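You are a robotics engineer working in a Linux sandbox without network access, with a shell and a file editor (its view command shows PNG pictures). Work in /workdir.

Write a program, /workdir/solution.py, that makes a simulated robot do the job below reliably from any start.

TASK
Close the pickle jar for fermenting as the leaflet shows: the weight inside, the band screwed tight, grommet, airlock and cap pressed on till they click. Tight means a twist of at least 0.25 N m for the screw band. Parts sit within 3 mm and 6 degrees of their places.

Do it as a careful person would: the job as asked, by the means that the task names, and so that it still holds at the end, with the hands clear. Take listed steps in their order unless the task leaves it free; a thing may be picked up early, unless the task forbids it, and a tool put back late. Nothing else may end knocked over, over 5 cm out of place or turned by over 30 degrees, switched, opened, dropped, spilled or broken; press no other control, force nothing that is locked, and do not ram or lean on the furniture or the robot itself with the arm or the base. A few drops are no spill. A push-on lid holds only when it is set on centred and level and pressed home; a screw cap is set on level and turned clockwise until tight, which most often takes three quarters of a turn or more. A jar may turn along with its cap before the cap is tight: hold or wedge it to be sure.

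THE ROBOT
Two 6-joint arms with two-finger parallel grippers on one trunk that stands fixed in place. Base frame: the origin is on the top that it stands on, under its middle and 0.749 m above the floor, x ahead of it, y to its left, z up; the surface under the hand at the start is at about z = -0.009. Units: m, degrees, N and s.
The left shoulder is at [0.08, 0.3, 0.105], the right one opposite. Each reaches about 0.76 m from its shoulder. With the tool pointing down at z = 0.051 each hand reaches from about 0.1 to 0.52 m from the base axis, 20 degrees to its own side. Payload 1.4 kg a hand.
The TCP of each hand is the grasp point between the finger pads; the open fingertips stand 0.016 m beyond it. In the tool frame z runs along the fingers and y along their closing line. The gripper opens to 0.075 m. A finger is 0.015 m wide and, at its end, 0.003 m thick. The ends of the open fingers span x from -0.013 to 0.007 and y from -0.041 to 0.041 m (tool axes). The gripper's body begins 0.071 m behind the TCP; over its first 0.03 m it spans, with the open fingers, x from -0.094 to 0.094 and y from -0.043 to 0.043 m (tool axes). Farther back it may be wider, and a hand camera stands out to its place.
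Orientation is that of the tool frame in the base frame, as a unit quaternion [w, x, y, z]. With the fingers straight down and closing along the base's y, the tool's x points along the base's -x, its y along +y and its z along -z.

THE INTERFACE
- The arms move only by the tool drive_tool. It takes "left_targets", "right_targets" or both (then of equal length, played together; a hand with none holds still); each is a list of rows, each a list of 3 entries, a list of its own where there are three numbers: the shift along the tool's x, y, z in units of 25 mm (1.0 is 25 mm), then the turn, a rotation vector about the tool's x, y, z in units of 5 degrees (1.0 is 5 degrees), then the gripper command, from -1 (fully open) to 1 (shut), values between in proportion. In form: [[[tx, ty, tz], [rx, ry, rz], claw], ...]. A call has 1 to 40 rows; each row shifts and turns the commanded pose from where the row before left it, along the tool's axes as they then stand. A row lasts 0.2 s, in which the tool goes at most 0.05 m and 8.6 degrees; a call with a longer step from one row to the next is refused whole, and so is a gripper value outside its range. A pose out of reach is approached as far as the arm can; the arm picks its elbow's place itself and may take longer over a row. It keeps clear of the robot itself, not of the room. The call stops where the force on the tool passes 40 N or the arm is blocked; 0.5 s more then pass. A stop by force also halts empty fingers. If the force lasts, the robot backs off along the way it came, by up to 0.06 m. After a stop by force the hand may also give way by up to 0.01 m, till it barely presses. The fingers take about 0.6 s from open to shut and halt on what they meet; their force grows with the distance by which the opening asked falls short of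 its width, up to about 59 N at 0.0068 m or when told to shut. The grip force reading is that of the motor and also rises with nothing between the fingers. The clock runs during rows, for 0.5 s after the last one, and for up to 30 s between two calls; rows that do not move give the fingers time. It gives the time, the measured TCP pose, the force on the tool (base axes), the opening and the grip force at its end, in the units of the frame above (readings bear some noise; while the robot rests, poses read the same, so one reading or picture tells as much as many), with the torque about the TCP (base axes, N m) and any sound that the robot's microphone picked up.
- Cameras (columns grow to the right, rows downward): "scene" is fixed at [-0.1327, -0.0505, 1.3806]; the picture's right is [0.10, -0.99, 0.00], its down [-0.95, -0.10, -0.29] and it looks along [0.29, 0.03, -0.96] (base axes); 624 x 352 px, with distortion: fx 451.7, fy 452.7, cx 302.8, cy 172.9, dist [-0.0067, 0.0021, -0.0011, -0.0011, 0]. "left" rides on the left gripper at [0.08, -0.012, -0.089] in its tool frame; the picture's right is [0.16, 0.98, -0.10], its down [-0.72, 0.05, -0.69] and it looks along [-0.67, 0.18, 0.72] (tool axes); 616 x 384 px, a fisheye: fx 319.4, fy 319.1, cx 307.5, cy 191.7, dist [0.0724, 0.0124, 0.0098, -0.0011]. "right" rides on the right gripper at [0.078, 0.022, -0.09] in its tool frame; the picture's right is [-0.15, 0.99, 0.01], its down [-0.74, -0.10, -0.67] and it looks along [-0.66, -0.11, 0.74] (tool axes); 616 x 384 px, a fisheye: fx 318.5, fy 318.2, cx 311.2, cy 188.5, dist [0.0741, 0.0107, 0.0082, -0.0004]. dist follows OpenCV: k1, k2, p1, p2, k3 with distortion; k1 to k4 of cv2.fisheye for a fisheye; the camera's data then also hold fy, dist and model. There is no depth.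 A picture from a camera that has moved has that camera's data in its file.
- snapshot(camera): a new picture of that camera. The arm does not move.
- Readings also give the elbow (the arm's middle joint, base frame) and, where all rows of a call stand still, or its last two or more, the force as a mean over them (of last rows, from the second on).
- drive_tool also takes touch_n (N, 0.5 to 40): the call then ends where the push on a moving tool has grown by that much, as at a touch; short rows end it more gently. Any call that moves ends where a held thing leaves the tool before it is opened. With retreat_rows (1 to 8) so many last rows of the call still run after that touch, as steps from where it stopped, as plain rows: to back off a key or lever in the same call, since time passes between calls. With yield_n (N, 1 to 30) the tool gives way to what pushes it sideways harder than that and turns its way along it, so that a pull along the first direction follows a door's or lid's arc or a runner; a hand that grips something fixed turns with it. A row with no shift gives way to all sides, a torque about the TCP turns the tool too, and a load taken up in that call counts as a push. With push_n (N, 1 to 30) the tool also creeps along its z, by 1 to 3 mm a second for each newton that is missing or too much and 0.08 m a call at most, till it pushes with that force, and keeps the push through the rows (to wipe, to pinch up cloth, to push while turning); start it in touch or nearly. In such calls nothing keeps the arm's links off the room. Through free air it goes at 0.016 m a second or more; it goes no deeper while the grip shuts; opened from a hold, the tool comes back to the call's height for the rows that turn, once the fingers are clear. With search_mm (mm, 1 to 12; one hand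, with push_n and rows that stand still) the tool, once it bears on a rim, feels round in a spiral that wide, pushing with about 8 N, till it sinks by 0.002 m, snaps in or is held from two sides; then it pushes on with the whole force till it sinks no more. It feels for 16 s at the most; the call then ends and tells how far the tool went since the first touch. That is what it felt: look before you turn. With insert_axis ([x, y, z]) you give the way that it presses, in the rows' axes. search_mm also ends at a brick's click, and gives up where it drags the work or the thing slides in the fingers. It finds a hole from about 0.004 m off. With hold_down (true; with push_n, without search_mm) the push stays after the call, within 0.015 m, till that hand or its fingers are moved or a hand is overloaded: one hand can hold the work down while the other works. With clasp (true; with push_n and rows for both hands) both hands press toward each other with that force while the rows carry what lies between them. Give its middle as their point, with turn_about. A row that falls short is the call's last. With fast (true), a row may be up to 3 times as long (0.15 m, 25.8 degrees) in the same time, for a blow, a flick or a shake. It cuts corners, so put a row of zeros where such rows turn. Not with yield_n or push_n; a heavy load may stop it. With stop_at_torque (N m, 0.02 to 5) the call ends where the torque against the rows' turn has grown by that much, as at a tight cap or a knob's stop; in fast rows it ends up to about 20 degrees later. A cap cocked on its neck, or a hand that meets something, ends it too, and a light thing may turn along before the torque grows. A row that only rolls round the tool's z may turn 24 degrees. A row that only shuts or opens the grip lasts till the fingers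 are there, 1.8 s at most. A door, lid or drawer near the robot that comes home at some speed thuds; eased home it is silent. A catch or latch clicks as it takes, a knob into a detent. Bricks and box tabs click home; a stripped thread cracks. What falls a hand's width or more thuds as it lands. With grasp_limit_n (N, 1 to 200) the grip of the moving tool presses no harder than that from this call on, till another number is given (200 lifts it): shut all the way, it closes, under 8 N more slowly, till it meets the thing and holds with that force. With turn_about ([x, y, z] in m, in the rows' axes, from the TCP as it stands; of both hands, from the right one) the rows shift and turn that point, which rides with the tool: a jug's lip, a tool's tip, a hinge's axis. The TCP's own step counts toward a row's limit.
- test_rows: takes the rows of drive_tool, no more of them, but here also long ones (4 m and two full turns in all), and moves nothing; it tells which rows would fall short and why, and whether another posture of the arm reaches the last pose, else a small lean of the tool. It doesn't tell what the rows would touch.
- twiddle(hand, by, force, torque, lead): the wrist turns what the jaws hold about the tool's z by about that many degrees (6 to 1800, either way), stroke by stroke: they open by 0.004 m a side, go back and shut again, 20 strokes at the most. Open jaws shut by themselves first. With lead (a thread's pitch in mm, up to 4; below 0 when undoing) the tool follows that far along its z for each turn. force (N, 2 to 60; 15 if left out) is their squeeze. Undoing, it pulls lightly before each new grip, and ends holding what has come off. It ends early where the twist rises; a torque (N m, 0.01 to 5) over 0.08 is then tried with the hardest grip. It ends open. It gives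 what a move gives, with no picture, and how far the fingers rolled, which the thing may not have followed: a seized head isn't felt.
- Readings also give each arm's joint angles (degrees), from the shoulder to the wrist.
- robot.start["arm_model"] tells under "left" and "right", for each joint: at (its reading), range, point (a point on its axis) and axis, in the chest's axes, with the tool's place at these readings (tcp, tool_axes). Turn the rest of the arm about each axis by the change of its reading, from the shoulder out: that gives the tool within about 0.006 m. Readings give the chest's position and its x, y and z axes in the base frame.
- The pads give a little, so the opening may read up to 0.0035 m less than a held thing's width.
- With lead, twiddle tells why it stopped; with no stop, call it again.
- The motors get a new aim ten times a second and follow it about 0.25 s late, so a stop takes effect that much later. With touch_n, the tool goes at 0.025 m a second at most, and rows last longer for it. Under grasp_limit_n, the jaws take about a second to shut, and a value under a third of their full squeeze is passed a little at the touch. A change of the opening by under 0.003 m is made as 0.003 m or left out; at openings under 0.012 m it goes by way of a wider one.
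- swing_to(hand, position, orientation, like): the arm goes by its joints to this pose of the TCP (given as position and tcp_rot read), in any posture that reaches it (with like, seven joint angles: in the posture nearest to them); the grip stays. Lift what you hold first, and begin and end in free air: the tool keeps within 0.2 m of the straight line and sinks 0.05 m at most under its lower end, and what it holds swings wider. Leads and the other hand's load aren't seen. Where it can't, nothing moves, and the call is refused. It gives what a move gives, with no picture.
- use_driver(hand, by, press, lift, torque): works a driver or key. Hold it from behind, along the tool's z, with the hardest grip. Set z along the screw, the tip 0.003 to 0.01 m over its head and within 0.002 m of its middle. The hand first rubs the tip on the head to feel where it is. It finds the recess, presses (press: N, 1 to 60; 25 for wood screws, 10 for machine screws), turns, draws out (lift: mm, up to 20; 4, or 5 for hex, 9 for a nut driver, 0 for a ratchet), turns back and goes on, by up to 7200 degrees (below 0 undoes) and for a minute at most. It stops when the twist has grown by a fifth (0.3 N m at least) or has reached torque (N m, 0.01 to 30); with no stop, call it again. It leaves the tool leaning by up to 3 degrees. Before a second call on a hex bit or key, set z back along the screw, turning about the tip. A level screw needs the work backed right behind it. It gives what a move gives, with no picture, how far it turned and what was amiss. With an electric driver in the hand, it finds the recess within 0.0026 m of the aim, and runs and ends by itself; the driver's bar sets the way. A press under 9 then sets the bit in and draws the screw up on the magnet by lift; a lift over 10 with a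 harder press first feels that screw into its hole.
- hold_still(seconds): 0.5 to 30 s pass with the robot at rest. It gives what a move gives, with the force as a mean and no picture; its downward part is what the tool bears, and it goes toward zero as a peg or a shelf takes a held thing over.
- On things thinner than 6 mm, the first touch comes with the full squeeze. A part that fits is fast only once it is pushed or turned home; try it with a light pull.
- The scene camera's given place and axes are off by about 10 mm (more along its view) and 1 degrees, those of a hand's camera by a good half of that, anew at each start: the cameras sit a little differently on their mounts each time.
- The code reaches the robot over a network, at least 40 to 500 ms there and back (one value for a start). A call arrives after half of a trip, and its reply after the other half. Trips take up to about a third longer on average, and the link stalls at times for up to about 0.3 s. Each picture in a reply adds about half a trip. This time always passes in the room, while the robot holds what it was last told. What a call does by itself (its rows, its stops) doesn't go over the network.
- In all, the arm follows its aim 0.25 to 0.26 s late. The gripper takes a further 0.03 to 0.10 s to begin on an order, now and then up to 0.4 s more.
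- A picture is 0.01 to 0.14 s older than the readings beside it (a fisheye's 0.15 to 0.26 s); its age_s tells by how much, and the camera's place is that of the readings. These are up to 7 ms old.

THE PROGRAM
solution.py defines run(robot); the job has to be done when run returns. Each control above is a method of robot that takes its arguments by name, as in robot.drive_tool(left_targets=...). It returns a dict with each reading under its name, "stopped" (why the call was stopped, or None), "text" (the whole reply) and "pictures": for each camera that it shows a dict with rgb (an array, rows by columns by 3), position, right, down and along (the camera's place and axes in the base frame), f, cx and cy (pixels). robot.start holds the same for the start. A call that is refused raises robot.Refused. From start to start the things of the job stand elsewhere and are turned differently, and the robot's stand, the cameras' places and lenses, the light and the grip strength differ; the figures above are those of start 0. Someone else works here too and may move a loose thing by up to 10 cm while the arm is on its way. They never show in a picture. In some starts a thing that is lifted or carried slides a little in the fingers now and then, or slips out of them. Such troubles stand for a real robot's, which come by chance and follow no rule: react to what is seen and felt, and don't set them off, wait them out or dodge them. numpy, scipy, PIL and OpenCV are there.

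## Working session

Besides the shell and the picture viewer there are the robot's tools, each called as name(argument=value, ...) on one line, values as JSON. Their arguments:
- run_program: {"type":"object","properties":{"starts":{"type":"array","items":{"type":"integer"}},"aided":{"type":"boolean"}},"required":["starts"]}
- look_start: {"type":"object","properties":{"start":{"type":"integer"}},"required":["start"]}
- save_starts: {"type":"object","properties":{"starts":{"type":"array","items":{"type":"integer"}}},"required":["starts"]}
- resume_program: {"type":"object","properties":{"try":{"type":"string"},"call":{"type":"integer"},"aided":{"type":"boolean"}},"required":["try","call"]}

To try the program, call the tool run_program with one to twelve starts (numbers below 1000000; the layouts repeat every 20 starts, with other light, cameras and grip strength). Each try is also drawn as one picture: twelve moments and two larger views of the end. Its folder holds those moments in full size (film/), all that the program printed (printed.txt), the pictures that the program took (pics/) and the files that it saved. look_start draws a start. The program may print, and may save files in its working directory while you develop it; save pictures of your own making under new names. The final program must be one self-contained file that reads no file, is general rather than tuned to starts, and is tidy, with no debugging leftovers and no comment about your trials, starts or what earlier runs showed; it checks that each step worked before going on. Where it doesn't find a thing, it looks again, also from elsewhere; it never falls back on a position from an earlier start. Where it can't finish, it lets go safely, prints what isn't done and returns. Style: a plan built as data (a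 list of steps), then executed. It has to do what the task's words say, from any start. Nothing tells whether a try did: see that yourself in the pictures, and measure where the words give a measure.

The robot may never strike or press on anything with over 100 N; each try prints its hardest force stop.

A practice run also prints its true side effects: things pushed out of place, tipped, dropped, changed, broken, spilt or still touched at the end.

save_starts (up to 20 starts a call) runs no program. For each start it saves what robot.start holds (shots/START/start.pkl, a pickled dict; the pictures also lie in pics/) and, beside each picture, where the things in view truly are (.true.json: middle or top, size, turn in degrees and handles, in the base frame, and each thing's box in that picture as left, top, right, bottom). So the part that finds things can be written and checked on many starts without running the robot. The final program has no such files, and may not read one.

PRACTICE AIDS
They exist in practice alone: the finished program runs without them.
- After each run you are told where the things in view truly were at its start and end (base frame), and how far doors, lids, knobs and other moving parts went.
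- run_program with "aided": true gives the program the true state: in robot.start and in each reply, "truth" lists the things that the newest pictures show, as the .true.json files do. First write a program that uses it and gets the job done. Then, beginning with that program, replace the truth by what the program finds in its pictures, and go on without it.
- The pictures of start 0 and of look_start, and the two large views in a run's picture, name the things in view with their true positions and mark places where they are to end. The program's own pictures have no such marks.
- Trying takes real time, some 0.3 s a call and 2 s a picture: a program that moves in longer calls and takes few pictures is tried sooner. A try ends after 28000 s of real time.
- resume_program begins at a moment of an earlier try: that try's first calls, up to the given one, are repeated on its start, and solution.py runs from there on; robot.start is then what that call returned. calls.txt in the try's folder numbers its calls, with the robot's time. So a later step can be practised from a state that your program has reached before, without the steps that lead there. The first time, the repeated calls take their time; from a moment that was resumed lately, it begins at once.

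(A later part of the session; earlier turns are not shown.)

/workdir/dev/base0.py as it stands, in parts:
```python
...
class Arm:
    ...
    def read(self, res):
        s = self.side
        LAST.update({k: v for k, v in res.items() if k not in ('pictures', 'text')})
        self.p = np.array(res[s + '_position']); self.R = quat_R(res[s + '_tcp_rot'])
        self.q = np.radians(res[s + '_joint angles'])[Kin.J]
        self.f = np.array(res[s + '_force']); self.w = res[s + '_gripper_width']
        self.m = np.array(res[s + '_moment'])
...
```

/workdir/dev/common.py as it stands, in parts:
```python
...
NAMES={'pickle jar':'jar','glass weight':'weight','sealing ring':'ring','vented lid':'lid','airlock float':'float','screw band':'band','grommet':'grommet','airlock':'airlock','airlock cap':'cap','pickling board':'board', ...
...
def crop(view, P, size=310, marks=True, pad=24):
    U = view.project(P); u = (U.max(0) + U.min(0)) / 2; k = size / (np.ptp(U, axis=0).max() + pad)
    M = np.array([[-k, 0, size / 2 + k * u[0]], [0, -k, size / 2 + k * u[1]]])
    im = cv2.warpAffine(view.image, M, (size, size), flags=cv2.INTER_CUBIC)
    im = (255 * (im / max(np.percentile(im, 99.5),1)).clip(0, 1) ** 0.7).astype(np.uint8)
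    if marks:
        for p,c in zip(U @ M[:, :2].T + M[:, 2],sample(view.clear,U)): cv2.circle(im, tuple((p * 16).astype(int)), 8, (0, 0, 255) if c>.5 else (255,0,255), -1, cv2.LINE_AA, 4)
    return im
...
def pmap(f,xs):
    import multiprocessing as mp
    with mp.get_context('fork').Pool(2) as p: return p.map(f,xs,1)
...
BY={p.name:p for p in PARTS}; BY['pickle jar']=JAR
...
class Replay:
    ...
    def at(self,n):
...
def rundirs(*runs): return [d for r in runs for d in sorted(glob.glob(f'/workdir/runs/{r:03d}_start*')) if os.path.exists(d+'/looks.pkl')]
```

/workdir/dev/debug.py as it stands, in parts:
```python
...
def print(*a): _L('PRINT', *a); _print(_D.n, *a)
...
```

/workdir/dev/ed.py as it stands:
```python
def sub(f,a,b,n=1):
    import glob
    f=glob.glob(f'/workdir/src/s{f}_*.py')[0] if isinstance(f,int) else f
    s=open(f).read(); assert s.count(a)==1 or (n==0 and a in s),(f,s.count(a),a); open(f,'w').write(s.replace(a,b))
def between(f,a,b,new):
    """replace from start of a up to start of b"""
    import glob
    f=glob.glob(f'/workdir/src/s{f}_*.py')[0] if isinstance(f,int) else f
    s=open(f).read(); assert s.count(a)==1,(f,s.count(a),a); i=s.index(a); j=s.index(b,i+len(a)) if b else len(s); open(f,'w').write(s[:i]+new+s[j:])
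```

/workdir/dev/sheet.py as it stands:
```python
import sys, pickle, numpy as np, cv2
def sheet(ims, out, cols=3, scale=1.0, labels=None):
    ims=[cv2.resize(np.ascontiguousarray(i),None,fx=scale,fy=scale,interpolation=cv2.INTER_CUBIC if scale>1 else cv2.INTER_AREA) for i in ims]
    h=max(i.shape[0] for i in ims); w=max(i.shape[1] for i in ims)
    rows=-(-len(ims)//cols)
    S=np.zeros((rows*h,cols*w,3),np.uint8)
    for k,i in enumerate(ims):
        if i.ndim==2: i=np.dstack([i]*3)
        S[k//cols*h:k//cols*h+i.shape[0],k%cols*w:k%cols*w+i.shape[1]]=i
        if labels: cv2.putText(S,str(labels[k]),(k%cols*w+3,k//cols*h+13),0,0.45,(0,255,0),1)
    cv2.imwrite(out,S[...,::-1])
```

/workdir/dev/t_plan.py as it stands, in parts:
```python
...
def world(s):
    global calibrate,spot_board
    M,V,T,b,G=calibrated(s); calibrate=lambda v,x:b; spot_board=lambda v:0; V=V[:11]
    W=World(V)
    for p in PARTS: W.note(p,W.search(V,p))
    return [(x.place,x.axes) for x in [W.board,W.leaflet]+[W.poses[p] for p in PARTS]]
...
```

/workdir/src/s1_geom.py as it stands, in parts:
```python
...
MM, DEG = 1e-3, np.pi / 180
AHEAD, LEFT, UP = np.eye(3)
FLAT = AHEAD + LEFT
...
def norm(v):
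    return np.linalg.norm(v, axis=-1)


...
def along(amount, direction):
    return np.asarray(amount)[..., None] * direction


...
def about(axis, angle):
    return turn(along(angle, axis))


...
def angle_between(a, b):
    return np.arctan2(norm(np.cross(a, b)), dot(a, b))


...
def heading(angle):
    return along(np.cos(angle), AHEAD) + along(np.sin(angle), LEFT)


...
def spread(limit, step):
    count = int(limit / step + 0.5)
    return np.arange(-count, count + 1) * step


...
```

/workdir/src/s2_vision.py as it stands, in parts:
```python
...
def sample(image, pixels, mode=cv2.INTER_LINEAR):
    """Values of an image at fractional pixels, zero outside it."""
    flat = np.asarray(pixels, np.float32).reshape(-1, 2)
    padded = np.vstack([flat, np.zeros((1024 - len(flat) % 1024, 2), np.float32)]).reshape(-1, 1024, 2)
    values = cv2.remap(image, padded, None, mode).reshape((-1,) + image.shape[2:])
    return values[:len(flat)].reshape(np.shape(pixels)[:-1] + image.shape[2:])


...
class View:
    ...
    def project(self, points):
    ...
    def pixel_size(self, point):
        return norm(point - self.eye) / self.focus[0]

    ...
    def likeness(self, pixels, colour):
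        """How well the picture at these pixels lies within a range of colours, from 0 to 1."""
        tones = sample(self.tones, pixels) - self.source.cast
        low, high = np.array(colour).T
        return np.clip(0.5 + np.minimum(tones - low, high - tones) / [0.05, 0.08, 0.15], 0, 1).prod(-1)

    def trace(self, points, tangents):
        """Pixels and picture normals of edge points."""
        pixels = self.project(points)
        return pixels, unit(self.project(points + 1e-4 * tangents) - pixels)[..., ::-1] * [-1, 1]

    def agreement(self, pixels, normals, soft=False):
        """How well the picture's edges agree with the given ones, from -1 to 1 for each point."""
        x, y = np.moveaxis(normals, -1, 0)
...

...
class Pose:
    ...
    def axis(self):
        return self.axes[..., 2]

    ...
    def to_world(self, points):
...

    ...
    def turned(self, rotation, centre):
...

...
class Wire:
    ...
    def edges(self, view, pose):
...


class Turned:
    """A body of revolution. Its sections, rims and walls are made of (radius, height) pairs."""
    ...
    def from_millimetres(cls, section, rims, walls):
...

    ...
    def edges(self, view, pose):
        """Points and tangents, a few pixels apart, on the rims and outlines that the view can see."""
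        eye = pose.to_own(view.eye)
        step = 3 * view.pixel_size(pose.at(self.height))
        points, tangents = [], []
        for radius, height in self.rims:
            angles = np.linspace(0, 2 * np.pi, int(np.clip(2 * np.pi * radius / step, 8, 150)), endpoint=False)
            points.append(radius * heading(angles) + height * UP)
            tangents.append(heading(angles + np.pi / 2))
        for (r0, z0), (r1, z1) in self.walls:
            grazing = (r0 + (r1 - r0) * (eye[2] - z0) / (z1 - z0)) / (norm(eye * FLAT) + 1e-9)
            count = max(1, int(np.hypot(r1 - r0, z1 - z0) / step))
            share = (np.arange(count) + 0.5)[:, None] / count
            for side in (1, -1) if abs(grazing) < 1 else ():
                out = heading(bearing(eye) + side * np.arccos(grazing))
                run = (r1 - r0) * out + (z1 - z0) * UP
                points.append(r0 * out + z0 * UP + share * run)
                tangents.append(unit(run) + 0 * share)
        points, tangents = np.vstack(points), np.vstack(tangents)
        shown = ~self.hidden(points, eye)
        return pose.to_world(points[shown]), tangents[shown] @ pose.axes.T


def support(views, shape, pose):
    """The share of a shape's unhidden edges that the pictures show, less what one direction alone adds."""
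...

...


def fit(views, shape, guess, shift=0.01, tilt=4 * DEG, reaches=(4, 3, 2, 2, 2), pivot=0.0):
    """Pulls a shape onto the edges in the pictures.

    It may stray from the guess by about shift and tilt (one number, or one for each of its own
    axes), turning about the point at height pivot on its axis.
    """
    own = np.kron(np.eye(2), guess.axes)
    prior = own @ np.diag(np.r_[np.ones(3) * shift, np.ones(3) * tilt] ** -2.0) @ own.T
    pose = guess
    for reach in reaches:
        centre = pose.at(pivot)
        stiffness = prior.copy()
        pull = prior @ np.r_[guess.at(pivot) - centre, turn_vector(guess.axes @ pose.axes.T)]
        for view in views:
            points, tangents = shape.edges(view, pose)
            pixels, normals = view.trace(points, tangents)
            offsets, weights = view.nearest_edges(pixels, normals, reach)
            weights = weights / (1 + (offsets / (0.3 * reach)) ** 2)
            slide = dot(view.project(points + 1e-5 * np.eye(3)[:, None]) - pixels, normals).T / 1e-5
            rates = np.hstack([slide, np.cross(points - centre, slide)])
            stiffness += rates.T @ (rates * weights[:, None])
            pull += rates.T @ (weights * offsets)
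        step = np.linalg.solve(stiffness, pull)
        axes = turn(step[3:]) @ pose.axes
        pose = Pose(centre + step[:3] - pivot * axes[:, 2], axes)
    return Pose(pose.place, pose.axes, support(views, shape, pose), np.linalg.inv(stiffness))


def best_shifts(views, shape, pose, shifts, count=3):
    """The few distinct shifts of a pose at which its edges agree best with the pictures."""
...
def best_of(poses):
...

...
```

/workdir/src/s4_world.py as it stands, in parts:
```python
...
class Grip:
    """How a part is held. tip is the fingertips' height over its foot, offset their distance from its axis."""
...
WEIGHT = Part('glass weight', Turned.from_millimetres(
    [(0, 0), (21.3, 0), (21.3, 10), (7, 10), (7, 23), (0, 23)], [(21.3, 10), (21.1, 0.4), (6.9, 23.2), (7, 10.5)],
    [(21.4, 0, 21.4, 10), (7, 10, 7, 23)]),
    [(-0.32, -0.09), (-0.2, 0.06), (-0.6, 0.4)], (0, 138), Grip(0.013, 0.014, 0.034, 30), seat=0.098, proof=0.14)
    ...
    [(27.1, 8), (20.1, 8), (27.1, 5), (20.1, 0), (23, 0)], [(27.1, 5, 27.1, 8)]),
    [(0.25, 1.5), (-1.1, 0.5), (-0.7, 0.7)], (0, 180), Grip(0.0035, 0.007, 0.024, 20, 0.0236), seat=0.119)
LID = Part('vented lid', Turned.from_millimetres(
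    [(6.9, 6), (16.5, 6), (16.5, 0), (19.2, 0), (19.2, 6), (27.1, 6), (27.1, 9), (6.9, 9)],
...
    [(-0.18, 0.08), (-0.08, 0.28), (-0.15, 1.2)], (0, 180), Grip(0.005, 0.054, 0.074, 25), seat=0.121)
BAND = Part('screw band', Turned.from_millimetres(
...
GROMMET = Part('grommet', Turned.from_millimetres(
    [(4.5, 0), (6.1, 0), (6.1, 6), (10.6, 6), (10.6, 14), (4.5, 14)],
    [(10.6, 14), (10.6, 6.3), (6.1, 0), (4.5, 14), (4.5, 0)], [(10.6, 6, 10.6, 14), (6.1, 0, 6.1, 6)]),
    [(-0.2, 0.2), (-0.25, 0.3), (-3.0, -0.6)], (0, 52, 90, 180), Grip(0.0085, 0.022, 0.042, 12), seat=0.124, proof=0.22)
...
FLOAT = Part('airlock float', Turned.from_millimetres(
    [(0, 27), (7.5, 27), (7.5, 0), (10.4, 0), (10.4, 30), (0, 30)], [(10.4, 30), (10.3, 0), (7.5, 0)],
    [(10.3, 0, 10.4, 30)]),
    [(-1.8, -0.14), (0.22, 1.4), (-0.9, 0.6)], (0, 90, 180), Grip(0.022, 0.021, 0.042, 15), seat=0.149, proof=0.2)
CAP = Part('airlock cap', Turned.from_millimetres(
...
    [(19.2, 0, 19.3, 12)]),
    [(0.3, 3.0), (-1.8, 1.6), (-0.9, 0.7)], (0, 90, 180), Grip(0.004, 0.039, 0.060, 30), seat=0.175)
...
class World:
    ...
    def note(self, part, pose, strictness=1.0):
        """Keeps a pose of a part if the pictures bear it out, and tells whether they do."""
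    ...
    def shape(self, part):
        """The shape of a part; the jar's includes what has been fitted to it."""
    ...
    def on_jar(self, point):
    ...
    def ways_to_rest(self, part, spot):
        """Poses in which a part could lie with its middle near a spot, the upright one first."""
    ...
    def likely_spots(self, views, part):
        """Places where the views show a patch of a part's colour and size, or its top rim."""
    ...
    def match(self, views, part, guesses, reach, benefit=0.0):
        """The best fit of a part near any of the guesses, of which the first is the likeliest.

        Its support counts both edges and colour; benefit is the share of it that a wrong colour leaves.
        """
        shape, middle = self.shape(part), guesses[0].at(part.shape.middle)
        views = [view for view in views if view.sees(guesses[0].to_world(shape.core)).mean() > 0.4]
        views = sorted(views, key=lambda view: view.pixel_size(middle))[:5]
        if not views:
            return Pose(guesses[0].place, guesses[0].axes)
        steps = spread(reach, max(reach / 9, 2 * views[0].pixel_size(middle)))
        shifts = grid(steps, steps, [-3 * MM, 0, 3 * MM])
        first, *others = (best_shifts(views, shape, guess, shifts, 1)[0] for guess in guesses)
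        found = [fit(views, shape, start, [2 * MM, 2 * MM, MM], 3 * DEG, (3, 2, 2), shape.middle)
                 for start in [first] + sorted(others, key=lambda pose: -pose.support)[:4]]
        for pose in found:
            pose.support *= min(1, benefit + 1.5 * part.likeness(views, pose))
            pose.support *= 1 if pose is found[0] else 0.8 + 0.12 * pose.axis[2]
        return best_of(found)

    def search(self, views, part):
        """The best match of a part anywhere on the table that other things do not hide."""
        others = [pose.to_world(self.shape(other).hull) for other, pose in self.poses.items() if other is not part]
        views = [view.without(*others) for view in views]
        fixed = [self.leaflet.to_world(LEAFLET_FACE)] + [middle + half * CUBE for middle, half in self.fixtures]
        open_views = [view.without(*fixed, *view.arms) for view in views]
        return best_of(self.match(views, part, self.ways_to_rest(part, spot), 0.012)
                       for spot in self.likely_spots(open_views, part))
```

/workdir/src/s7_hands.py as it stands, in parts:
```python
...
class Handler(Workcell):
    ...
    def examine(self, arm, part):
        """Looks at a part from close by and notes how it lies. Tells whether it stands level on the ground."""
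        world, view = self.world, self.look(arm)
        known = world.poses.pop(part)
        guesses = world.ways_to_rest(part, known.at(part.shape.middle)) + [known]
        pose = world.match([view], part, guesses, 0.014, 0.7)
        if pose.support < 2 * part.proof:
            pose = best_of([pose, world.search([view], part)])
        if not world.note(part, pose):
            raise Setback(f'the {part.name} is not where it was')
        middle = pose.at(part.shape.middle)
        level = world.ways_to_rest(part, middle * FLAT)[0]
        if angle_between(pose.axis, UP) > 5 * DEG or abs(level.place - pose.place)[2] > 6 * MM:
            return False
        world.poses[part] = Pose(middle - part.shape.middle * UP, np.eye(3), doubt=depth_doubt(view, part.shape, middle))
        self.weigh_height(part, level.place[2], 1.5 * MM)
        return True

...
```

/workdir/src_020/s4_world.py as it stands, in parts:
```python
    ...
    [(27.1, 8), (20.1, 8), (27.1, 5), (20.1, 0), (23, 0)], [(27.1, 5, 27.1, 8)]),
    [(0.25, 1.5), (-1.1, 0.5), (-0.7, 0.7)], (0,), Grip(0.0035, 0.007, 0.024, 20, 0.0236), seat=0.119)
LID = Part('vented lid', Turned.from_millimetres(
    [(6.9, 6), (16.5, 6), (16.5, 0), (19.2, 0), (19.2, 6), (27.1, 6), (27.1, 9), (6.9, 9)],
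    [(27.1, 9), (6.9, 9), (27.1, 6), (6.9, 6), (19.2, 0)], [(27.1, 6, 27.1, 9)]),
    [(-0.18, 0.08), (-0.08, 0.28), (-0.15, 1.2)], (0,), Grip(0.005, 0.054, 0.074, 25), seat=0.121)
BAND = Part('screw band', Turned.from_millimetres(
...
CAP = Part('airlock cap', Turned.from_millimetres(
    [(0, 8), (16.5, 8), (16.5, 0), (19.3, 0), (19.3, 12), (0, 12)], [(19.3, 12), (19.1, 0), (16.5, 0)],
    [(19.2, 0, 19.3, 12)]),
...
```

View /workdir/v/a.png

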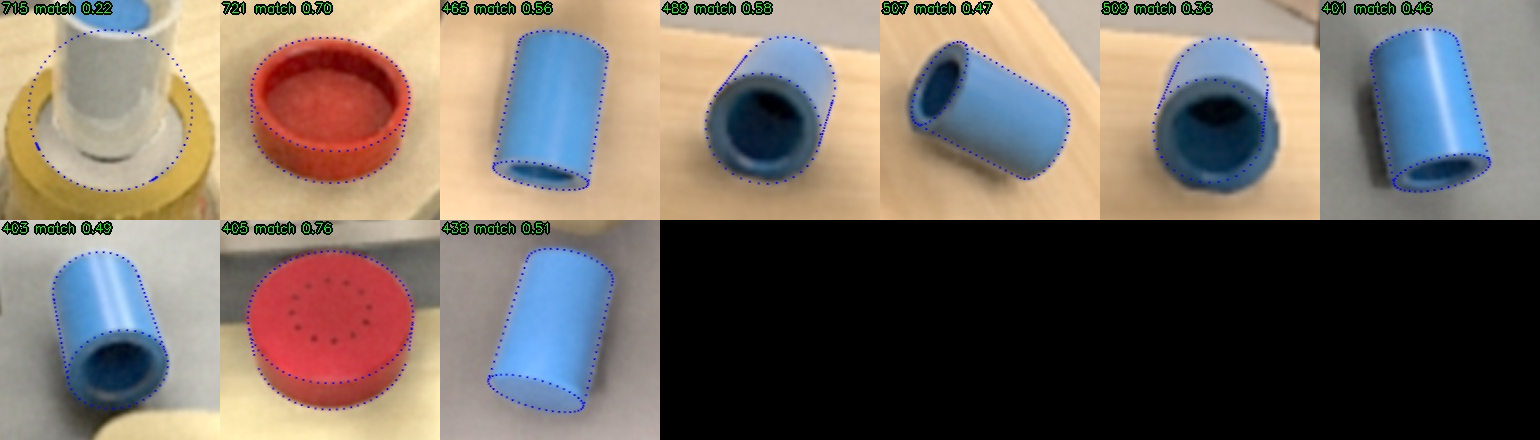

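```bash
cd /workdir/dev && cat > e.py <<'E'
from ed import *
sub(2,'''def fit(views, shape, guess''','''def evidence(views, shape, pose):
    """How much of the pictures' edges a shape explains, less a part of what it wrongly expects of them."""
    traces = [(view, *view.trace(*shape.edges(view, pose))) for view in views]
    return sum((view.agreement(pixels, normals) - 0.25 * sample(view.clear, pixels)).sum()
               for view, pixels, normals in traces)


def fit(views, shape, guess''')
sub(4,'''[(19.3, 12), (19.1, 0), (16.5, 0)],''','''[(19.3, 12), (19.1, 0), (16.4, 0), (16.4, 8)],''')
sub(4,'''[(27.1, 9), (6.9, 9), (27.1, 6), (6.9, 6), (19.2, 0)], [(27.1, 6, 27.1, 9)]),
    [(-0.18, 0.08), (-0.08, 0.28), (-0.15, 1.2)], (0,),''','''[(27.1, 9), (6.9, 9), (27.1, 6), (6.9, 6), (19.2, 0), (16.5, 0)], [(27.1, 6, 27.1, 9)]),
    [(-0.18, 0.08), (-0.08, 0.28), (-0.15, 1.2)], (0, 180),''')
sub(4,'''(-0.7, 0.7)], (0,), Grip(0.0035''','''(-0.7, 0.7)], (0, 180), Grip(0.0035''')
E
python e.py; cat > t_twin.py <<'E'
exec(open('common.py').read())
import re
def twin(views,part,pose):
    s=part.shape; mid=pose.at(s.middle); g=pose.turned(about(pose.axes[:,0],np.pi),mid)
    g=best_shifts(views,s,g,along(spread(6,.5)*MM,pose.axis),1)[0]
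    return fit(views,s,g,2*MM,2*DEG,(2,2,2),s.middle)
def one(d):
    R=Replay(d); out=[]
    notes={int(m[1]):m[2] for m in re.finditer(r'^ *(\d+) +note (.*?) True',open(d+'/log.txt').read(),re.M)}
    for L in R.looks:
        if L['caller']!='examine' or L['n'] not in notes: continue
        p=BY[notes[L['n']]]
        if 180 not in p.rests: continue
        v=R.at(L); W=R.job.world; known=W.poses.pop(p,None)
        if known is None: continue
        pose=W.match([v],p,W.ways_to_rest(p,known.at(p.shape.middle))+[known],.014,.7); tw=twin([v],p,pose)
        a,b=evidence([v],p.shape,pose),evidence([v],p.shape,tw)
        out.append((p.name,R.name,L['n'],round(angle_between(pose.axis,UP)/DEG),v.T[NAMES[p.name]]['tilt'],round(pose.support,2),round(tw.support,2),round(a,1),round(b,1),round(b/max(a,1),2)))
    return out
O=sum(pmap(one,rundirs(19,20)),[])
for n in sorted({o[0] for o in O}):
    X=sorted([o for o in O if o[0]==n],key=lambda o:-o[-1]); print(n,len(X),'median',X[len(X)//2][-1])
    for o in X[:7]+[o for o in X[7:] if o[3]>45 or o[4]>45]: print('   ',*o[1:])
E
time python t_twin.py
```

```text
airlock 19 median 0.05
    019:50 436 1 0 0.63 0.23 89.3 18.6 0.21
    019:40 318 1 0 0.64 0.21 88.3 12.9 0.15
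    020:31 354 0 0 0.56 0.24 82.5 11.5 0.14
    020:50 496 1 0 0.63 0.24 87.1 11.3 0.13
    019:52 355 0 0 0.5 0.22 64.3 7.0 0.11
    020:34 397 1 0 0.67 0.22 91.9 9.3 0.1
    020:44 355 2 0 0.5 0.21 71.3 6.4 0.09
airlock cap 21 median 0.66
    020:43 721 1 180 0.7 0.57 48.4 59.6 1.23
    020:44 442 1 0 0.72 0.51 54.8 51.9 0.95
    019:52 435 0 0 0.69 0.45 55.1 44.2 0.8
    020:34 478 2 0 0.77 0.46 62.9 43.7 0.7
    020:47 470 35 36 0.68 0.45 60.2 42.0 0.7
    019:40 395 1 0 0.76 0.45 59.2 40.7 0.69
    019:45 529 1 0 0.74 0.44 59.9 41.5 0.69
airlock float 29 median 0.85
    020:42 545 92 89 0.47 0.59 37.6 42.1 1.12
    020:42 507 92 89 0.47 0.54 33.3 36.6 1.1
    020:42 509 89 89 0.38 0.52 28.9 31.8 1.1
    020:42 523 88 89 0.36 0.47 27.5 30.1 1.1
    020:44 401 90 90 0.46 0.54 38.3 41.0 1.07
    020:44 403 89 90 0.49 0.6 39.6 41.8 1.05
    020:42 465 92 89 0.56 0.61 47.3 48.5 1.03
    020:42 517 95 89 0.38 0.44 24.4 25.1 1.03
    020:42 547 91 89 0.59 0.68 49.7 49.9 1.0
    020:44 438 92 90 0.51 0.54 39.5 39.2 0.99
    020:42 489 91 89 0.58 0.69 46.8 46.0 0.98
grommet 23 median 0.46
    019:50 396 35 52 0.36 0.34 16.7 11.9 0.72
    020:34 349 2 0 0.7 0.47 38.5 23.6 0.61
    019:50 365 88 90 0.42 0.34 28.1 16.5 0.59
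    020:44 307 2 0 0.68 0.44 38.5 22.0 0.57
    019:50 387 33 52 0.41 0.33 22.6 12.2 0.54
    019:57 328 2 0 0.67 0.41 34.2 17.9 0.52
    020:31 304 1 0 0.71 0.41 41.2 21.4 0.52
    019:50 344 89 90 0.37 0.29 22.8 4.4 0.19
screw band 31 median 0.19
    020:42 186 26 27 0.58 0.38 144.0 53.2 0.37
    020:45 212 0 0 0.56 0.35 120.9 37.5 0.31
    019:57 191 0 0 0.68 0.37 161.8 48.1 0.3
    019:45 223 0 0 0.57 0.33 125.4 34.9 0.28
    019:49 186 16 16 0.62 0.37 172.8 47.1 0.27
    020:44 174 0 0 0.66 0.33 156.4 36.2 0.23
    019:40 155 0 0 0.68 0.33 153.7 33.9 0.22
sealing ring 25 median 0.57
    020:34 100 50 0 0.33 0.48 97.8 79.2 0.81
    020:31 98 0 0 0.81 0.53 149.0 107.7 0.72
    020:50 121 1 0 0.81 0.51 133.0 88.4 0.66
    020:35 96 1 0 0.79 0.49 135.1 83.8 0.62
    020:44 92 0 0 0.78 0.5 135.9 83.7 0.62
    020:43 89 0 0 0.76 0.48 118.1 71.9 0.61
    020:45 100 0 0 0.76 0.47 128.1 78.4 0.61
vented lid 32 median 0.68
    019:45 155 17 13 0.53 0.47 69.1 66.7 0.97
    020:45 162 2 0 0.69 0.43 79.6 64.0 0.8
    020:47 160 1 0 0.73 0.45 89.8 68.8 0.77
    019:53 158 0 0 0.73 0.46 104.3 79.2 0.76
    019:53 150 0 0 0.72 0.46 104.3 78.0 0.75
    020:53 157 0 0 0.73 0.46 107.4 80.7 0.75
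    019:53 154 0 0 0.75 0.46 107.9 78.3 0.73
real	0m40.597s
user	1m12.435s
sys	0m3.407s
```

```bash
cd /workdir/dev && cat > e.py <<'E'
from ed import *
sub(2,"step = 3 * view.pixel_size(pose.at(self.height))","step = 3 * min(view.pixel_size(pose.at(np.array([0, self.height]))))")
sub('/workdir/dev/t_twin.py',"a,b=evidence([v],p.shape,pose),evidence([v],p.shape,tw)","""E=lambda q,k:(lambda px,n:(v.agreement(px,n)-k*sample(v.clear,px)).sum())(*v.trace(*p.shape.edges(v,q)))
        a,b=E(pose,.35),E(tw,.35)""")
sub('/workdir/dev/t_twin.py',"X[:7]+[o for o in X[7:]","X[:4]+[o for o in X if o[4]<45][:3]+[o for o in X[4:]")
E
python e.py; time python t_twin.py
```

```text
airlock 19 median -0.26
    020:50 496 1 0 0.63 0.21 66.7 4.8 0.07
    019:50 436 1 0 0.63 0.22 68.2 4.1 0.06
    019:40 318 1 0 0.64 0.2 67.4 -3.4 -0.05
    020:31 354 0 0 0.56 0.25 60.1 -3.9 -0.07
    020:50 496 1 0 0.63 0.21 66.7 4.8 0.07
    019:50 436 1 0 0.63 0.22 68.2 4.1 0.06
    019:40 318 1 0 0.64 0.2 67.4 -3.4 -0.05
airlock cap 21 median 0.43
    020:43 721 1 180 0.7 0.57 38.4 44.7 1.16
    020:44 442 1 0 0.72 0.52 43.6 34.8 0.8
    019:52 435 0 0 0.69 0.45 43.1 23.7 0.55
    020:34 478 2 0 0.77 0.46 51.6 26.0 0.5
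    020:44 442 1 0 0.72 0.52 43.6 34.8 0.8
    019:52 435 0 0 0.69 0.45 43.1 23.7 0.55
    020:34 478 2 0 0.77 0.46 51.6 26.0 0.5
airlock float 29 median 0.87
    020:42 509 88 89 0.38 0.62 22.2 30.2 1.36
    020:42 523 88 89 0.36 0.48 17.2 23.2 1.35
    020:42 545 92 89 0.47 0.59 28.0 34.4 1.23
    020:42 507 92 89 0.47 0.54 24.4 28.6 1.17
    020:34 440 1 0 0.7 0.55 37.9 33.5 0.89
    020:45 454 1 0 0.73 0.56 39.0 34.6 0.89
    020:42 407 1 0 0.77 0.58 41.1 36.1 0.88
    020:44 403 89 90 0.49 0.6 30.1 34.6 1.15
    020:42 489 91 89 0.58 0.69 37.4 42.2 1.13
    020:42 517 95 89 0.38 0.44 14.8 16.7 1.13
    020:44 401 90 90 0.46 0.55 28.6 32.2 1.13
    020:42 547 91 89 0.59 0.68 40.1 45.1 1.12
    020:42 465 92 89 0.56 0.61 37.9 39.6 1.05
    020:44 438 92 90 0.51 0.55 29.8 30.2 1.01
grommet 23 median 0.19
    020:34 349 2 0 0.7 0.48 30.2 15.3 0.51
    020:44 307 2 0 0.68 0.43 30.2 11.9 0.39
    020:31 304 1 0 0.71 0.41 32.5 11.8 0.36
    019:57 328 2 0 0.67 0.42 26.4 9.3 0.35
    020:34 349 2 0 0.7 0.48 30.2 15.3 0.51
    020:44 307 2 0 0.68 0.43 30.2 11.9 0.39
    020:31 304 1 0 0.71 0.41 32.5 11.8 0.36
    019:50 396 35 52 0.36 0.34 8.7 2.5 0.29
    019:50 365 88 90 0.42 0.28 19.7 2.1 0.11
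    019:50 387 33 52 0.41 0.33 14.1 0.7 0.05
    019:50 344 89 90 0.37 0.28 13.0 -5.2 -0.4
screw band 31 median -0.1
    020:42 186 26 27 0.58 0.38 108.7 19.9 0.18
    019:57 191 0 0 0.68 0.37 126.9 15.0 0.12
    019:49 186 16 16 0.62 0.37 134.8 9.3 0.07
    019:45 223 0 0 0.57 0.33 91.1 1.3 0.01
    020:42 186 26 27 0.58 0.38 108.7 19.9 0.18
    019:57 191 0 0 0.68 0.37 126.9 15.0 0.12
    019:49 186 16 16 0.62 0.37 134.8 9.3 0.07
sealing ring 25 median 0.43
    020:34 100 50 0 0.33 0.48 68.1 49.7 0.73
    020:31 98 0 0 0.81 0.53 123.1 77.0 0.63
    020:50 121 1 0 0.81 0.51 109.8 60.7 0.55
    020:35 96 1 0 0.79 0.49 110.6 54.9 0.5
    020:34 100 50 0 0.33 0.48 68.1 49.7 0.73
    020:31 98 0 0 0.81 0.53 123.1 77.0 0.63
    020:50 121 1 0 0.81 0.51 109.8 60.7 0.55
vented lid 32 median 0.45
    019:45 155 17 13 0.53 0.47 51.7 40.9 0.79
    020:53 157 0 0 0.73 0.47 87.1 52.8 0.61
    020:47 160 1 0 0.73 0.46 72.0 42.4 0.59
    019:53 150 0 0 0.72 0.46 84.3 48.1 0.57
    019:45 155 17 13 0.53 0.47 51.7 40.9 0.79
    020:53 157 0 0 0.73 0.47 87.1 52.8 0.61
    020:47 160 1 0 0.73 0.46 72.0 42.4 0.59
real	0m42.017s
user	1m15.277s
sys	0m3.940s
```

```bash
cd /workdir/dev && cat > t6.py <<'E'
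exec(open('t_twin.py').read().split('def one')[0])
R=Replay(20,43); v=R.at(721); W=R.job.world; p=CAP; known=W.poses.pop(p)
pose=W.match([v],p,W.ways_to_rest(p,known.at(6*MM)),.014,.7); tw=twin([v],p,pose); I=[crop(v,p.shape.edges(v,tw)[0],400)]
for r in (16,16.4,16.8,17.2):
    print(r,[ (z,round(float(v.agreement(*v.trace(*Turned.from_millimetres([(0, 11.5), (17.5, 11.5), (17.5, 0), (19.3, 0), (19.3, 12), (0, 12)],[(r,z)],[(19.2,0,19.3,.1)]).edges(v,tw))).mean()),2)) for z in (0,6,7,8,8.5,9,9.5,10,10.5)])
R=Replay(20,42)
for n in (489,509,517,523):
    v=R.at(n); W=R.job.world; p=FLOAT; known=W.poses.pop(p)
    pose=W.match([v],p,W.ways_to_rest(p,known.at(15*MM))+[known],.014,.7); tw=twin([v],p,pose); I.append(crop(v,p.shape.edges(v,tw)[0],400))
    s=W.search([v],p); t2=twin([v],p,s);  I.append(crop(v,p.shape.edges(v,t2)[0],400))
    print(n,tw.at(.015)*1e3,s.support,t2.at(.015)*1e3,t2.support,v.T['float']['centre'])
sheet(I,'/workdir/v/a.png',5)
E
python t6.py
```

```text
16 [(0, 0.54), (6, 0.12), (7, 0.24), (8, 0.48), (8.5, 0.52), (9, 0.45), (9.5, 0.34), (10, 0.24), (10.5, 0.17)]
16.4 [(0, 0.65), (6, 0.08), (7, 0.14), (8, 0.37), (8.5, 0.48), (9, 0.5), (9.5, 0.45), (10, 0.34), (10.5, 0.23)]
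16.8 [(0, 0.64), (6, 0.08), (7, 0.08), (8, 0.23), (8.5, 0.37), (9, 0.5), (9.5, 0.52), (10, 0.44), (10.5, 0.32)]
17.2 [(0, 0.5), (6, 0.1), (7, 0.07), (8, 0.13), (8.5, 0.24), (9, 0.38), (9.5, 0.48), (10, 0.49), (10.5, 0.42)]
489 [412.35 181.57  23.04] 0.3178809336013567 [413.   181.4   22.94] 0.7358287212676835 [0.413, 0.182, 0.02]
509 [398.99 187.92  23.  ] 0.257991885989922 [399.   188.3   22.82] 0.7444858605481132 [0.399, 0.188, 0.02]
517 [415.6  183.13  18.04] 0.2344252349991786 [400.22 189.29  22.38] 0.4519933876468265 [0.399, 0.188, 0.02]
523 [402.14 188.54  20.95] 0.21996006291556408 [399.47 189.49  23.27] 0.38903818039925164 [0.399, 0.188, 0.02]
```

View /workdir/v/a.png

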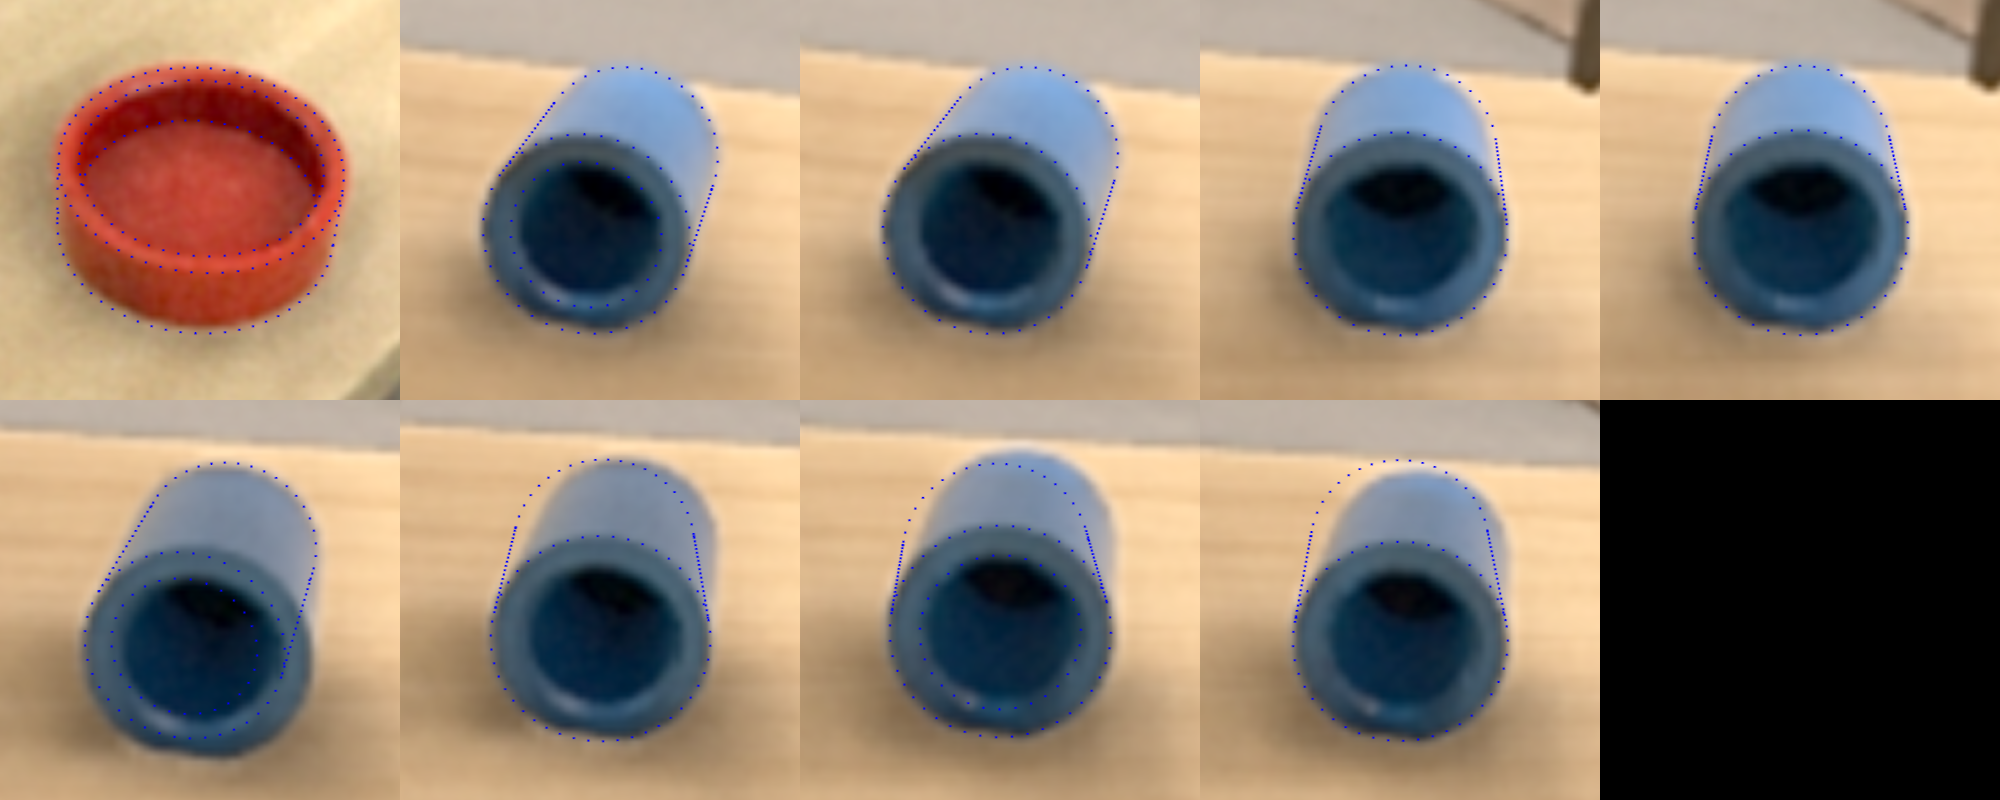

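```bash
cd /workdir/dev && cat > e.py <<'E'
from ed import *
sub(2,"- 0.25 * sample(view.clear, pixels)).sum()","- 0.35 * sample(view.clear, pixels)).sum()")
sub(4,"[(0, 8), (16.5, 8), (16.5, 0), (19.3, 0), (19.3, 12), (0, 12)], [(19.3, 12), (19.1, 0), (16.4, 0), (16.4, 8)],","[(0, 9), (16.5, 9), (16.5, 0), (19.3, 0), (19.3, 12), (0, 12)], [(19.3, 12), (19.1, 0), (16.5, 0), (16.5, 9)],")
sub(4,"[(-1.8, -0.14), (0.22, 1.4), (-0.9, 0.6)]","[(-2.2, -0.12), (0.18, 1.4), (-1.5, 0.6)]")
sub(4,'''        found = [fit(views, shape, start, [2 * MM, 2 * MM, MM], 3 * DEG, (3, 2, 2), shape.middle)
                 for start in [first] + sorted(others, key=lambda pose: -pose.support)[:4]]''','''        found = [fit(views, shape, start, [2 * MM, 2 * MM, MM], 4 * DEG, (3, 3, 2, 2), shape.middle)
                 for start in [first] + sorted(others, key=lambda pose: -pose.support)[:8]]''')
sub(4,'''    def search(self, views, part):''','''    def right_way_round(self, views, part, pose, expected):
        """A pose or its end-for-end twin, whichever explains the views better; in doubt, that with the expected axis."""
        if 180 not in part.rests or self.on_jar(pose.place):
            return pose
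        shape = part.shape
        twin = pose.turned(about(pose.axes[:, 0], np.pi), pose.at(shape.middle))
        twin = best_shifts(views, shape, twin, along(spread(6, 0.5) * MM, pose.axis), 1)[0]
        twin = fit(views, shape, twin, 2 * MM, 2 * DEG, (2, 2, 2), shape.middle)
        twin.support = pose.support
        return max(pose, twin, key=lambda each: evidence(views, shape, each) + each.axis @ expected)

    def search(self, views, part):''')
sub(4,'''        return best_of(self.match(views, part, self.ways_to_rest(part, spot), 0.012)
                       for spot in self.likely_spots(open_views, part))''','''        pose = best_of(self.match(views, part, self.ways_to_rest(part, spot), 0.012)
                       for spot in self.likely_spots(open_views, part))
        return self.right_way_round(views, part, pose, 3 * UP)
''')
sub(7,'''        pose = world.match([view], part, guesses, 0.014, 0.7)
''','''        pose = world.right_way_round([view], part, world.match([view], part, guesses, 0.014, 0.7), known.axis)
''')
E
python e.py; tail -c 300 ../src/s4_world.py; head -c 100 ../src/s5_arm.py; cat > t_twin.py <<'E'
exec(open('common.py').read())
import re
def one(d):
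    R=Replay(d); out=[]
    notes={int(m[1]):(m[2],np.array(m[3].split(),float)) for m in re.finditer(r'^ *(\d+) +note (.*?) True s\S+ \((.*?)\)',open(d+'/log.txt').read(),re.M)}
    for L in R.looks:
        if L['caller']!='examine' or L['n'] not in notes: continue
        p=BY[notes[L['n']][0]]
        v=R.at(L); J=R.job; W=J.world
        if p not in W.poses: continue
        J.look=lambda a:v; got=[]; note=W.note; W.note=lambda part,pose,*a:(got.append(pose),note(part,pose,*a))[1]
        try: J.examine(v.arm,p)
        except Setback: pass
        pose=got[-1]; t=v.T[NAMES.get(p.name,p.name)]
        out.append((p.name,R.name,L['n'],round(angle_between(pose.axis,UP)/DEG),t['tilt'],round(pose.support,2),(pose.at(p.shape.middle)*1e3-notes[L['n']][1]).round(1),'closed' if pose.axis@(v.eye-pose.place)>0 else 'open'))
    return out
O=sum(pmap(one,rundirs(*map(int,sys.argv[1:]))),[])
print(len(O))
for o in O:
    if abs(o[3]-o[4])>4 or o[4]>45 or norm(o[6])>2 : print(*o)
E
time python t_twin.py 19 20
```

```text
res]
        open_views = [view.without(*fixed, *view.arms) for view in views]
        pose = best_of(self.match(views, part, self.ways_to_rest(part, spot), 0.012)
                       for spot in self.likely_spots(open_views, part))
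        return self.right_way_round(views, part, pose, 3 * UP)



# ---------------------------------------------------------------- moving an arm

class Setback(Ex244
jar 019:31 29 1 12 0.18 [ 2.7  1.6 -3.3] closed
vented lid 019:45 155 16 13 0.74 [ 0.5 -0.2 -2.3] closed
grommet 019:50 344 89 90 0.37 [-0.2 -0.9 -2.4] closed
grommet 019:50 365 88 90 0.42 [ 0.3  0.5 -0.2] closed
grommet 019:50 387 35 52 0.41 [-0.1 -0.2  0.4] closed
grommet 019:50 396 36 52 0.36 [ 0.2 -0.2 -0.2] closed
jar 019:56 54 1 0 0.37 [-1.8 -0.2  4.5] closed
jar 020:34 49 0 0 0.38 [-0.3  0.3  5. ] closed
sealing ring 020:34 100 2 0 0.84 [-65.   -9.7 -13.8] closed
airlock float 020:42 465 93 89 0.56 [0.3 0.1 0.2] closed
airlock float 020:42 489 89 89 0.58 [ 0.3 -0.4  0. ] open
airlock float 020:42 507 89 89 0.53 [-4.9 -2.5  2.1] open
airlock float 020:42 509 91 89 0.4 [-19.7   8.1   4.8] closed
airlock float 020:42 517 95 89 0.38 [-0.5  0.2  0.1] closed
airlock float 020:42 523 93 89 0.39 [-2.   0.  -0.3] open
airlock float 020:42 545 89 89 0.48 [-1.9 -1.4  1. ] open
airlock float 020:42 547 90 89 0.59 [-0.2 -0.2 -0. ] open
airlock cap 020:43 721 179 180 0.7 [ 0.6 -0.  -0.3] open
airlock float 020:44 401 91 90 0.47 [ 0.6 -0.4  0.4] open
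airlock float 020:44 403 91 90 0.5 [ 0.8 -0.5  0.7] open
airlock float 020:44 438 88 90 0.51 [-0.7  0.1  1.1] open
glass weight 020:50 29 16 24 0.43 [0.5 0.2 0.1] closed
real	1m2.336s
user	1m58.530s
sys	0m3.075s
```

```bash
cd /workdir/dev && cat > e.py <<'E'
from ed import *
sub(4,'''        twin = pose.turned(about(pose.axes[:, 0], np.pi), pose.at(shape.middle))
        twin = best_shifts(views, shape, twin, along(spread(6, 0.5) * MM, pose.axis), 1)[0]
        twin = fit(views, shape, twin, 2 * MM, 2 * DEG, (2, 2, 2), shape.middle)
        twin.support = pose.support
        return max(pose, twin, key=lambda each: evidence(views, shape, each) + each.axis @ expected)
''','''        twin = pose.turned(about(pose.axes[:, 0], np.pi), pose.at(shape.walls[0, :, 1].mean()))
        best = max((fit(views, shape, each, 3 * MM, 3 * DEG, (3, 2, 2), shape.middle) for each in (pose, twin)),
                   key=lambda each: evidence(views, shape, each) + each.axis @ expected)
        best.support = pose.support
        return best
''')
sub(4,"pose, 3 * UP)\n","pose, 3 * UP)")
E
python e.py; cat > t6.py <<'E'
exec(open('common.py').read())
I=[]
for r,s,n,p in [(20,42,n,FLOAT) for n in (465,509,517,523)]+[(20,44,438,FLOAT)]+[(19,50,n,GROMMET) for n in (344,365,387,396)]+[(20,50,29,WEIGHT)]:
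    R=Replay(r,s); v=R.at(n); J=R.job; W=J.world
    J.look=lambda a:v; J.examine(v.arm,p); q=W.poses[p]; I.append(crop(v,p.shape.edges(v,q)[0],300))
    tw=q.turned(about(q.axes[:,0],np.pi),q.at(p.shape.walls[0,:,1].mean()))
    print(n,q.at(p.shape.middle)*1e3,angle_between(q.axis,UP)/DEG,q.support,support([v],p.shape,q),p.likeness([v],q),evidence([v],p.shape,q),evidence([v],p.shape,tw),q.axis@(v.eye-q.place)>0)
sheet(I,'/workdir/v/a.png',5)
E
python t6.py
```

```text
465 [365.32  53.15  20.24] 93.03211456469789 0.5642704605842216 0.7105083862851282 0.9836065573770492 37.76687229744266 35.81782149638294 True
509 [398.58 188.47  22.89] 89.49288416427395 0.40161453001199127 0.6727100803267634 0.8752472581759176 44.109932509566086 38.67747175728701 False
517 [415.64 183.25  18.03] 95.3884183168714 0.3801541432560272 0.48666541794384166 0.5738792650035169 16.23799371218048 15.833004865543222 True
523 [401.64 188.14  20.82] 93.31994761983222 0.38710477528966475 0.5536547251048745 0.7942880593362402 30.153689741332254 28.032350023301447 False
438 [ -21.79 -108.95    3.41] 92.25064846531485 0.510302289314163 0.6524561383953945 0.9836065573770492 32.41361113151639 29.79398861568901 True
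344 [ 81.94 -57.06  10.01] 88.2928739540205 0.37343871633607173 0.4658773865123015 0.9836065573770492 15.111676449810975 -6.80520855655703 True
365 [429.17 302.48  14.89] 88.06299087046818 0.4236742293849353 0.5289259173507889 0.9344262295081968 19.877138653303007 6.530793344705751 True
387 [421.1  299.11  13.57] 37.21332345386339 0.4095512849701078 0.46508675085966406 0.9073880305055713 16.24928802219945 1.425201684282753 True
396 [424.62 299.38  12.44] 36.088671688903716 0.36360223286759974 0.40455452852309637 0.8403188674176325 10.169092910004785 2.388583236164633 True
29 [185.53 317.2   18.12] 15.931519817484492 0.431658613689769 0.4715566161406029 0.9652941644313883 24.913481845469168 28.423517483954544 True
```

View /workdir/v/a.png

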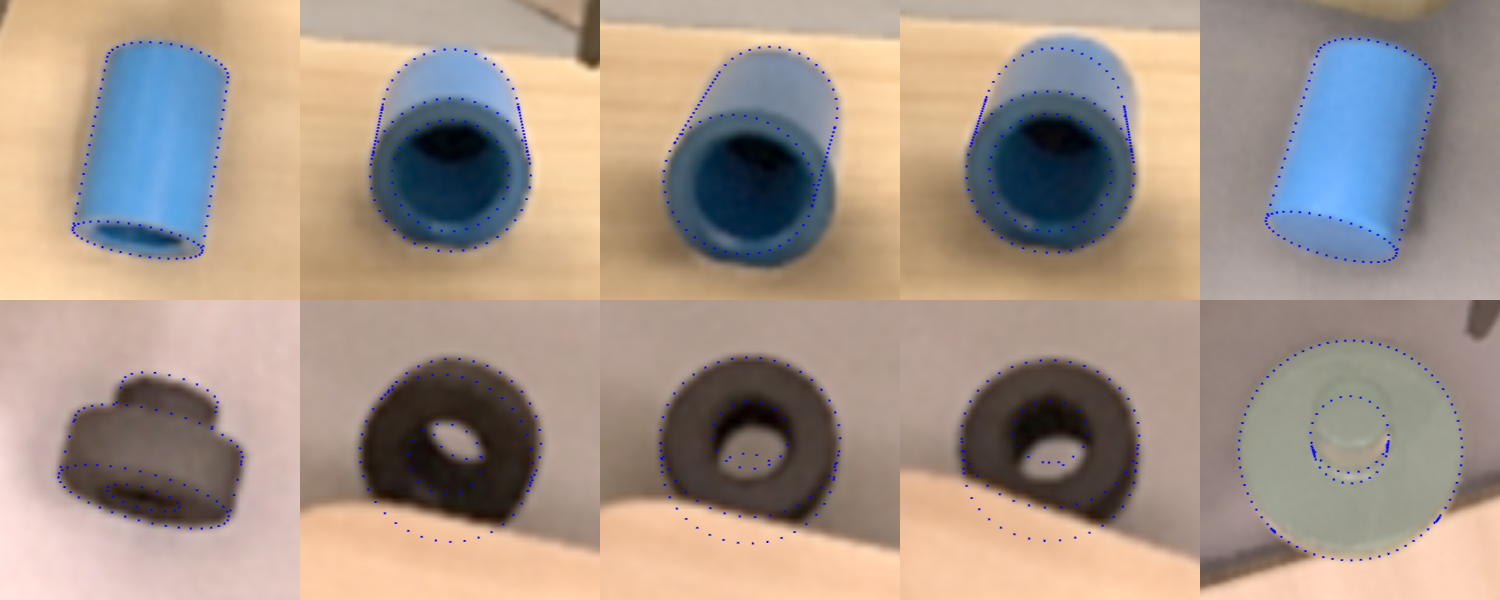

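```bash
cd /workdir/dev && cat > e.py <<'E'
from ed import *
sub(4,'''        return self.right_way_round(views, part, pose, 3 * UP)''','''        pose = best_of([pose, self.match(views, part, self.ways_to_rest(part, pose.at(part.shape.middle) * FLAT), 6 * MM)])
        return self.right_way_round(views, part, pose, 3 * UP)''')
E
python e.py; cat > t7.py <<'E'
exec(open('common.py').read())
p=FLOAT
for r,s,n in [(20,42,n) for n in (465,489,507,509,517,523)]+[(20,44,n) for n in (401,403,438)]+[(20,42,407),(20,34,440)]:
    R=Replay(r,s); v=R.at(n); J=R.job; W=J.world
    J.look=lambda a:v; J.examine(v.arm,p); q=W.poses[p]; closed=q.axis@(v.eye-q.place)>0
    if closed: q=q.turned(about(q.axes[:,0],np.pi),q.at(.015))
    A=np.arange(48)*np.pi/24
    print(n,(q.at(.015)*1e3).round(),round(q.support,2),closed,np.array([v.agreement(*v.trace(q.to_world(r*MM*heading(A)),heading(A+np.pi/2)@q.axes.T)).mean() for r in (6,6.5,7,7.5,8)]),np.array([sample(v.tones,v.project(q.to_world(r*MM*heading(A))))[:,2].mean() for r in (2,4,6,8.8)]))
E
python t7.py
```

```text
465 [365.  53.  20.] 0.56 True [0.15 0.17 0.22 0.28 0.34] [4.16 4.17 4.18 4.27]
489 [412. 182.  23.] 0.58 False [0.33 0.49 0.49 0.5  0.45] [3.02 2.96 3.17 3.79]
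507 [402. 190.  22.] 0.53 True [0.33 0.34 0.35 0.39 0.45] [3.41 3.38 3.56 4.  ]
509 [399. 188.  23.] 0.4 False [0.24 0.46 0.5  0.53 0.43] [3.3  3.19 3.33 4.04]
517 [416. 183.  18.] 0.38 True [0.16 0.25 0.29 0.32 0.29] [3.21 3.16 3.17 3.77]
523 [402. 188.  21.] 0.39 False [0.21 0.46 0.55 0.5  0.39] [3.31 3.18 3.25 3.89]
401 [ -19. -109.    2.] 0.47 False [0.14 0.24 0.36 0.47 0.54] [3.78 3.87 3.98 4.27]
403 [ -20. -111.    4.] 0.5 False [0.32 0.32 0.4  0.54 0.47] [3.21 3.17 3.29 3.8 ]
438 [ -22. -109.    3.] 0.51 True [0.13 0.15 0.19 0.23 0.31] [4.6  4.59 4.59 4.58]
407 [319. -47.  25.] 0.0 True [0.01 0.01 0.03 0.08 0.15] [4.7  4.7  4.7  4.64]
440 [ 260. -213.   24.] 0.0 True [-0.   -0.    0.01  0.05  0.11] [4.6  4.6  4.6  4.57]
```

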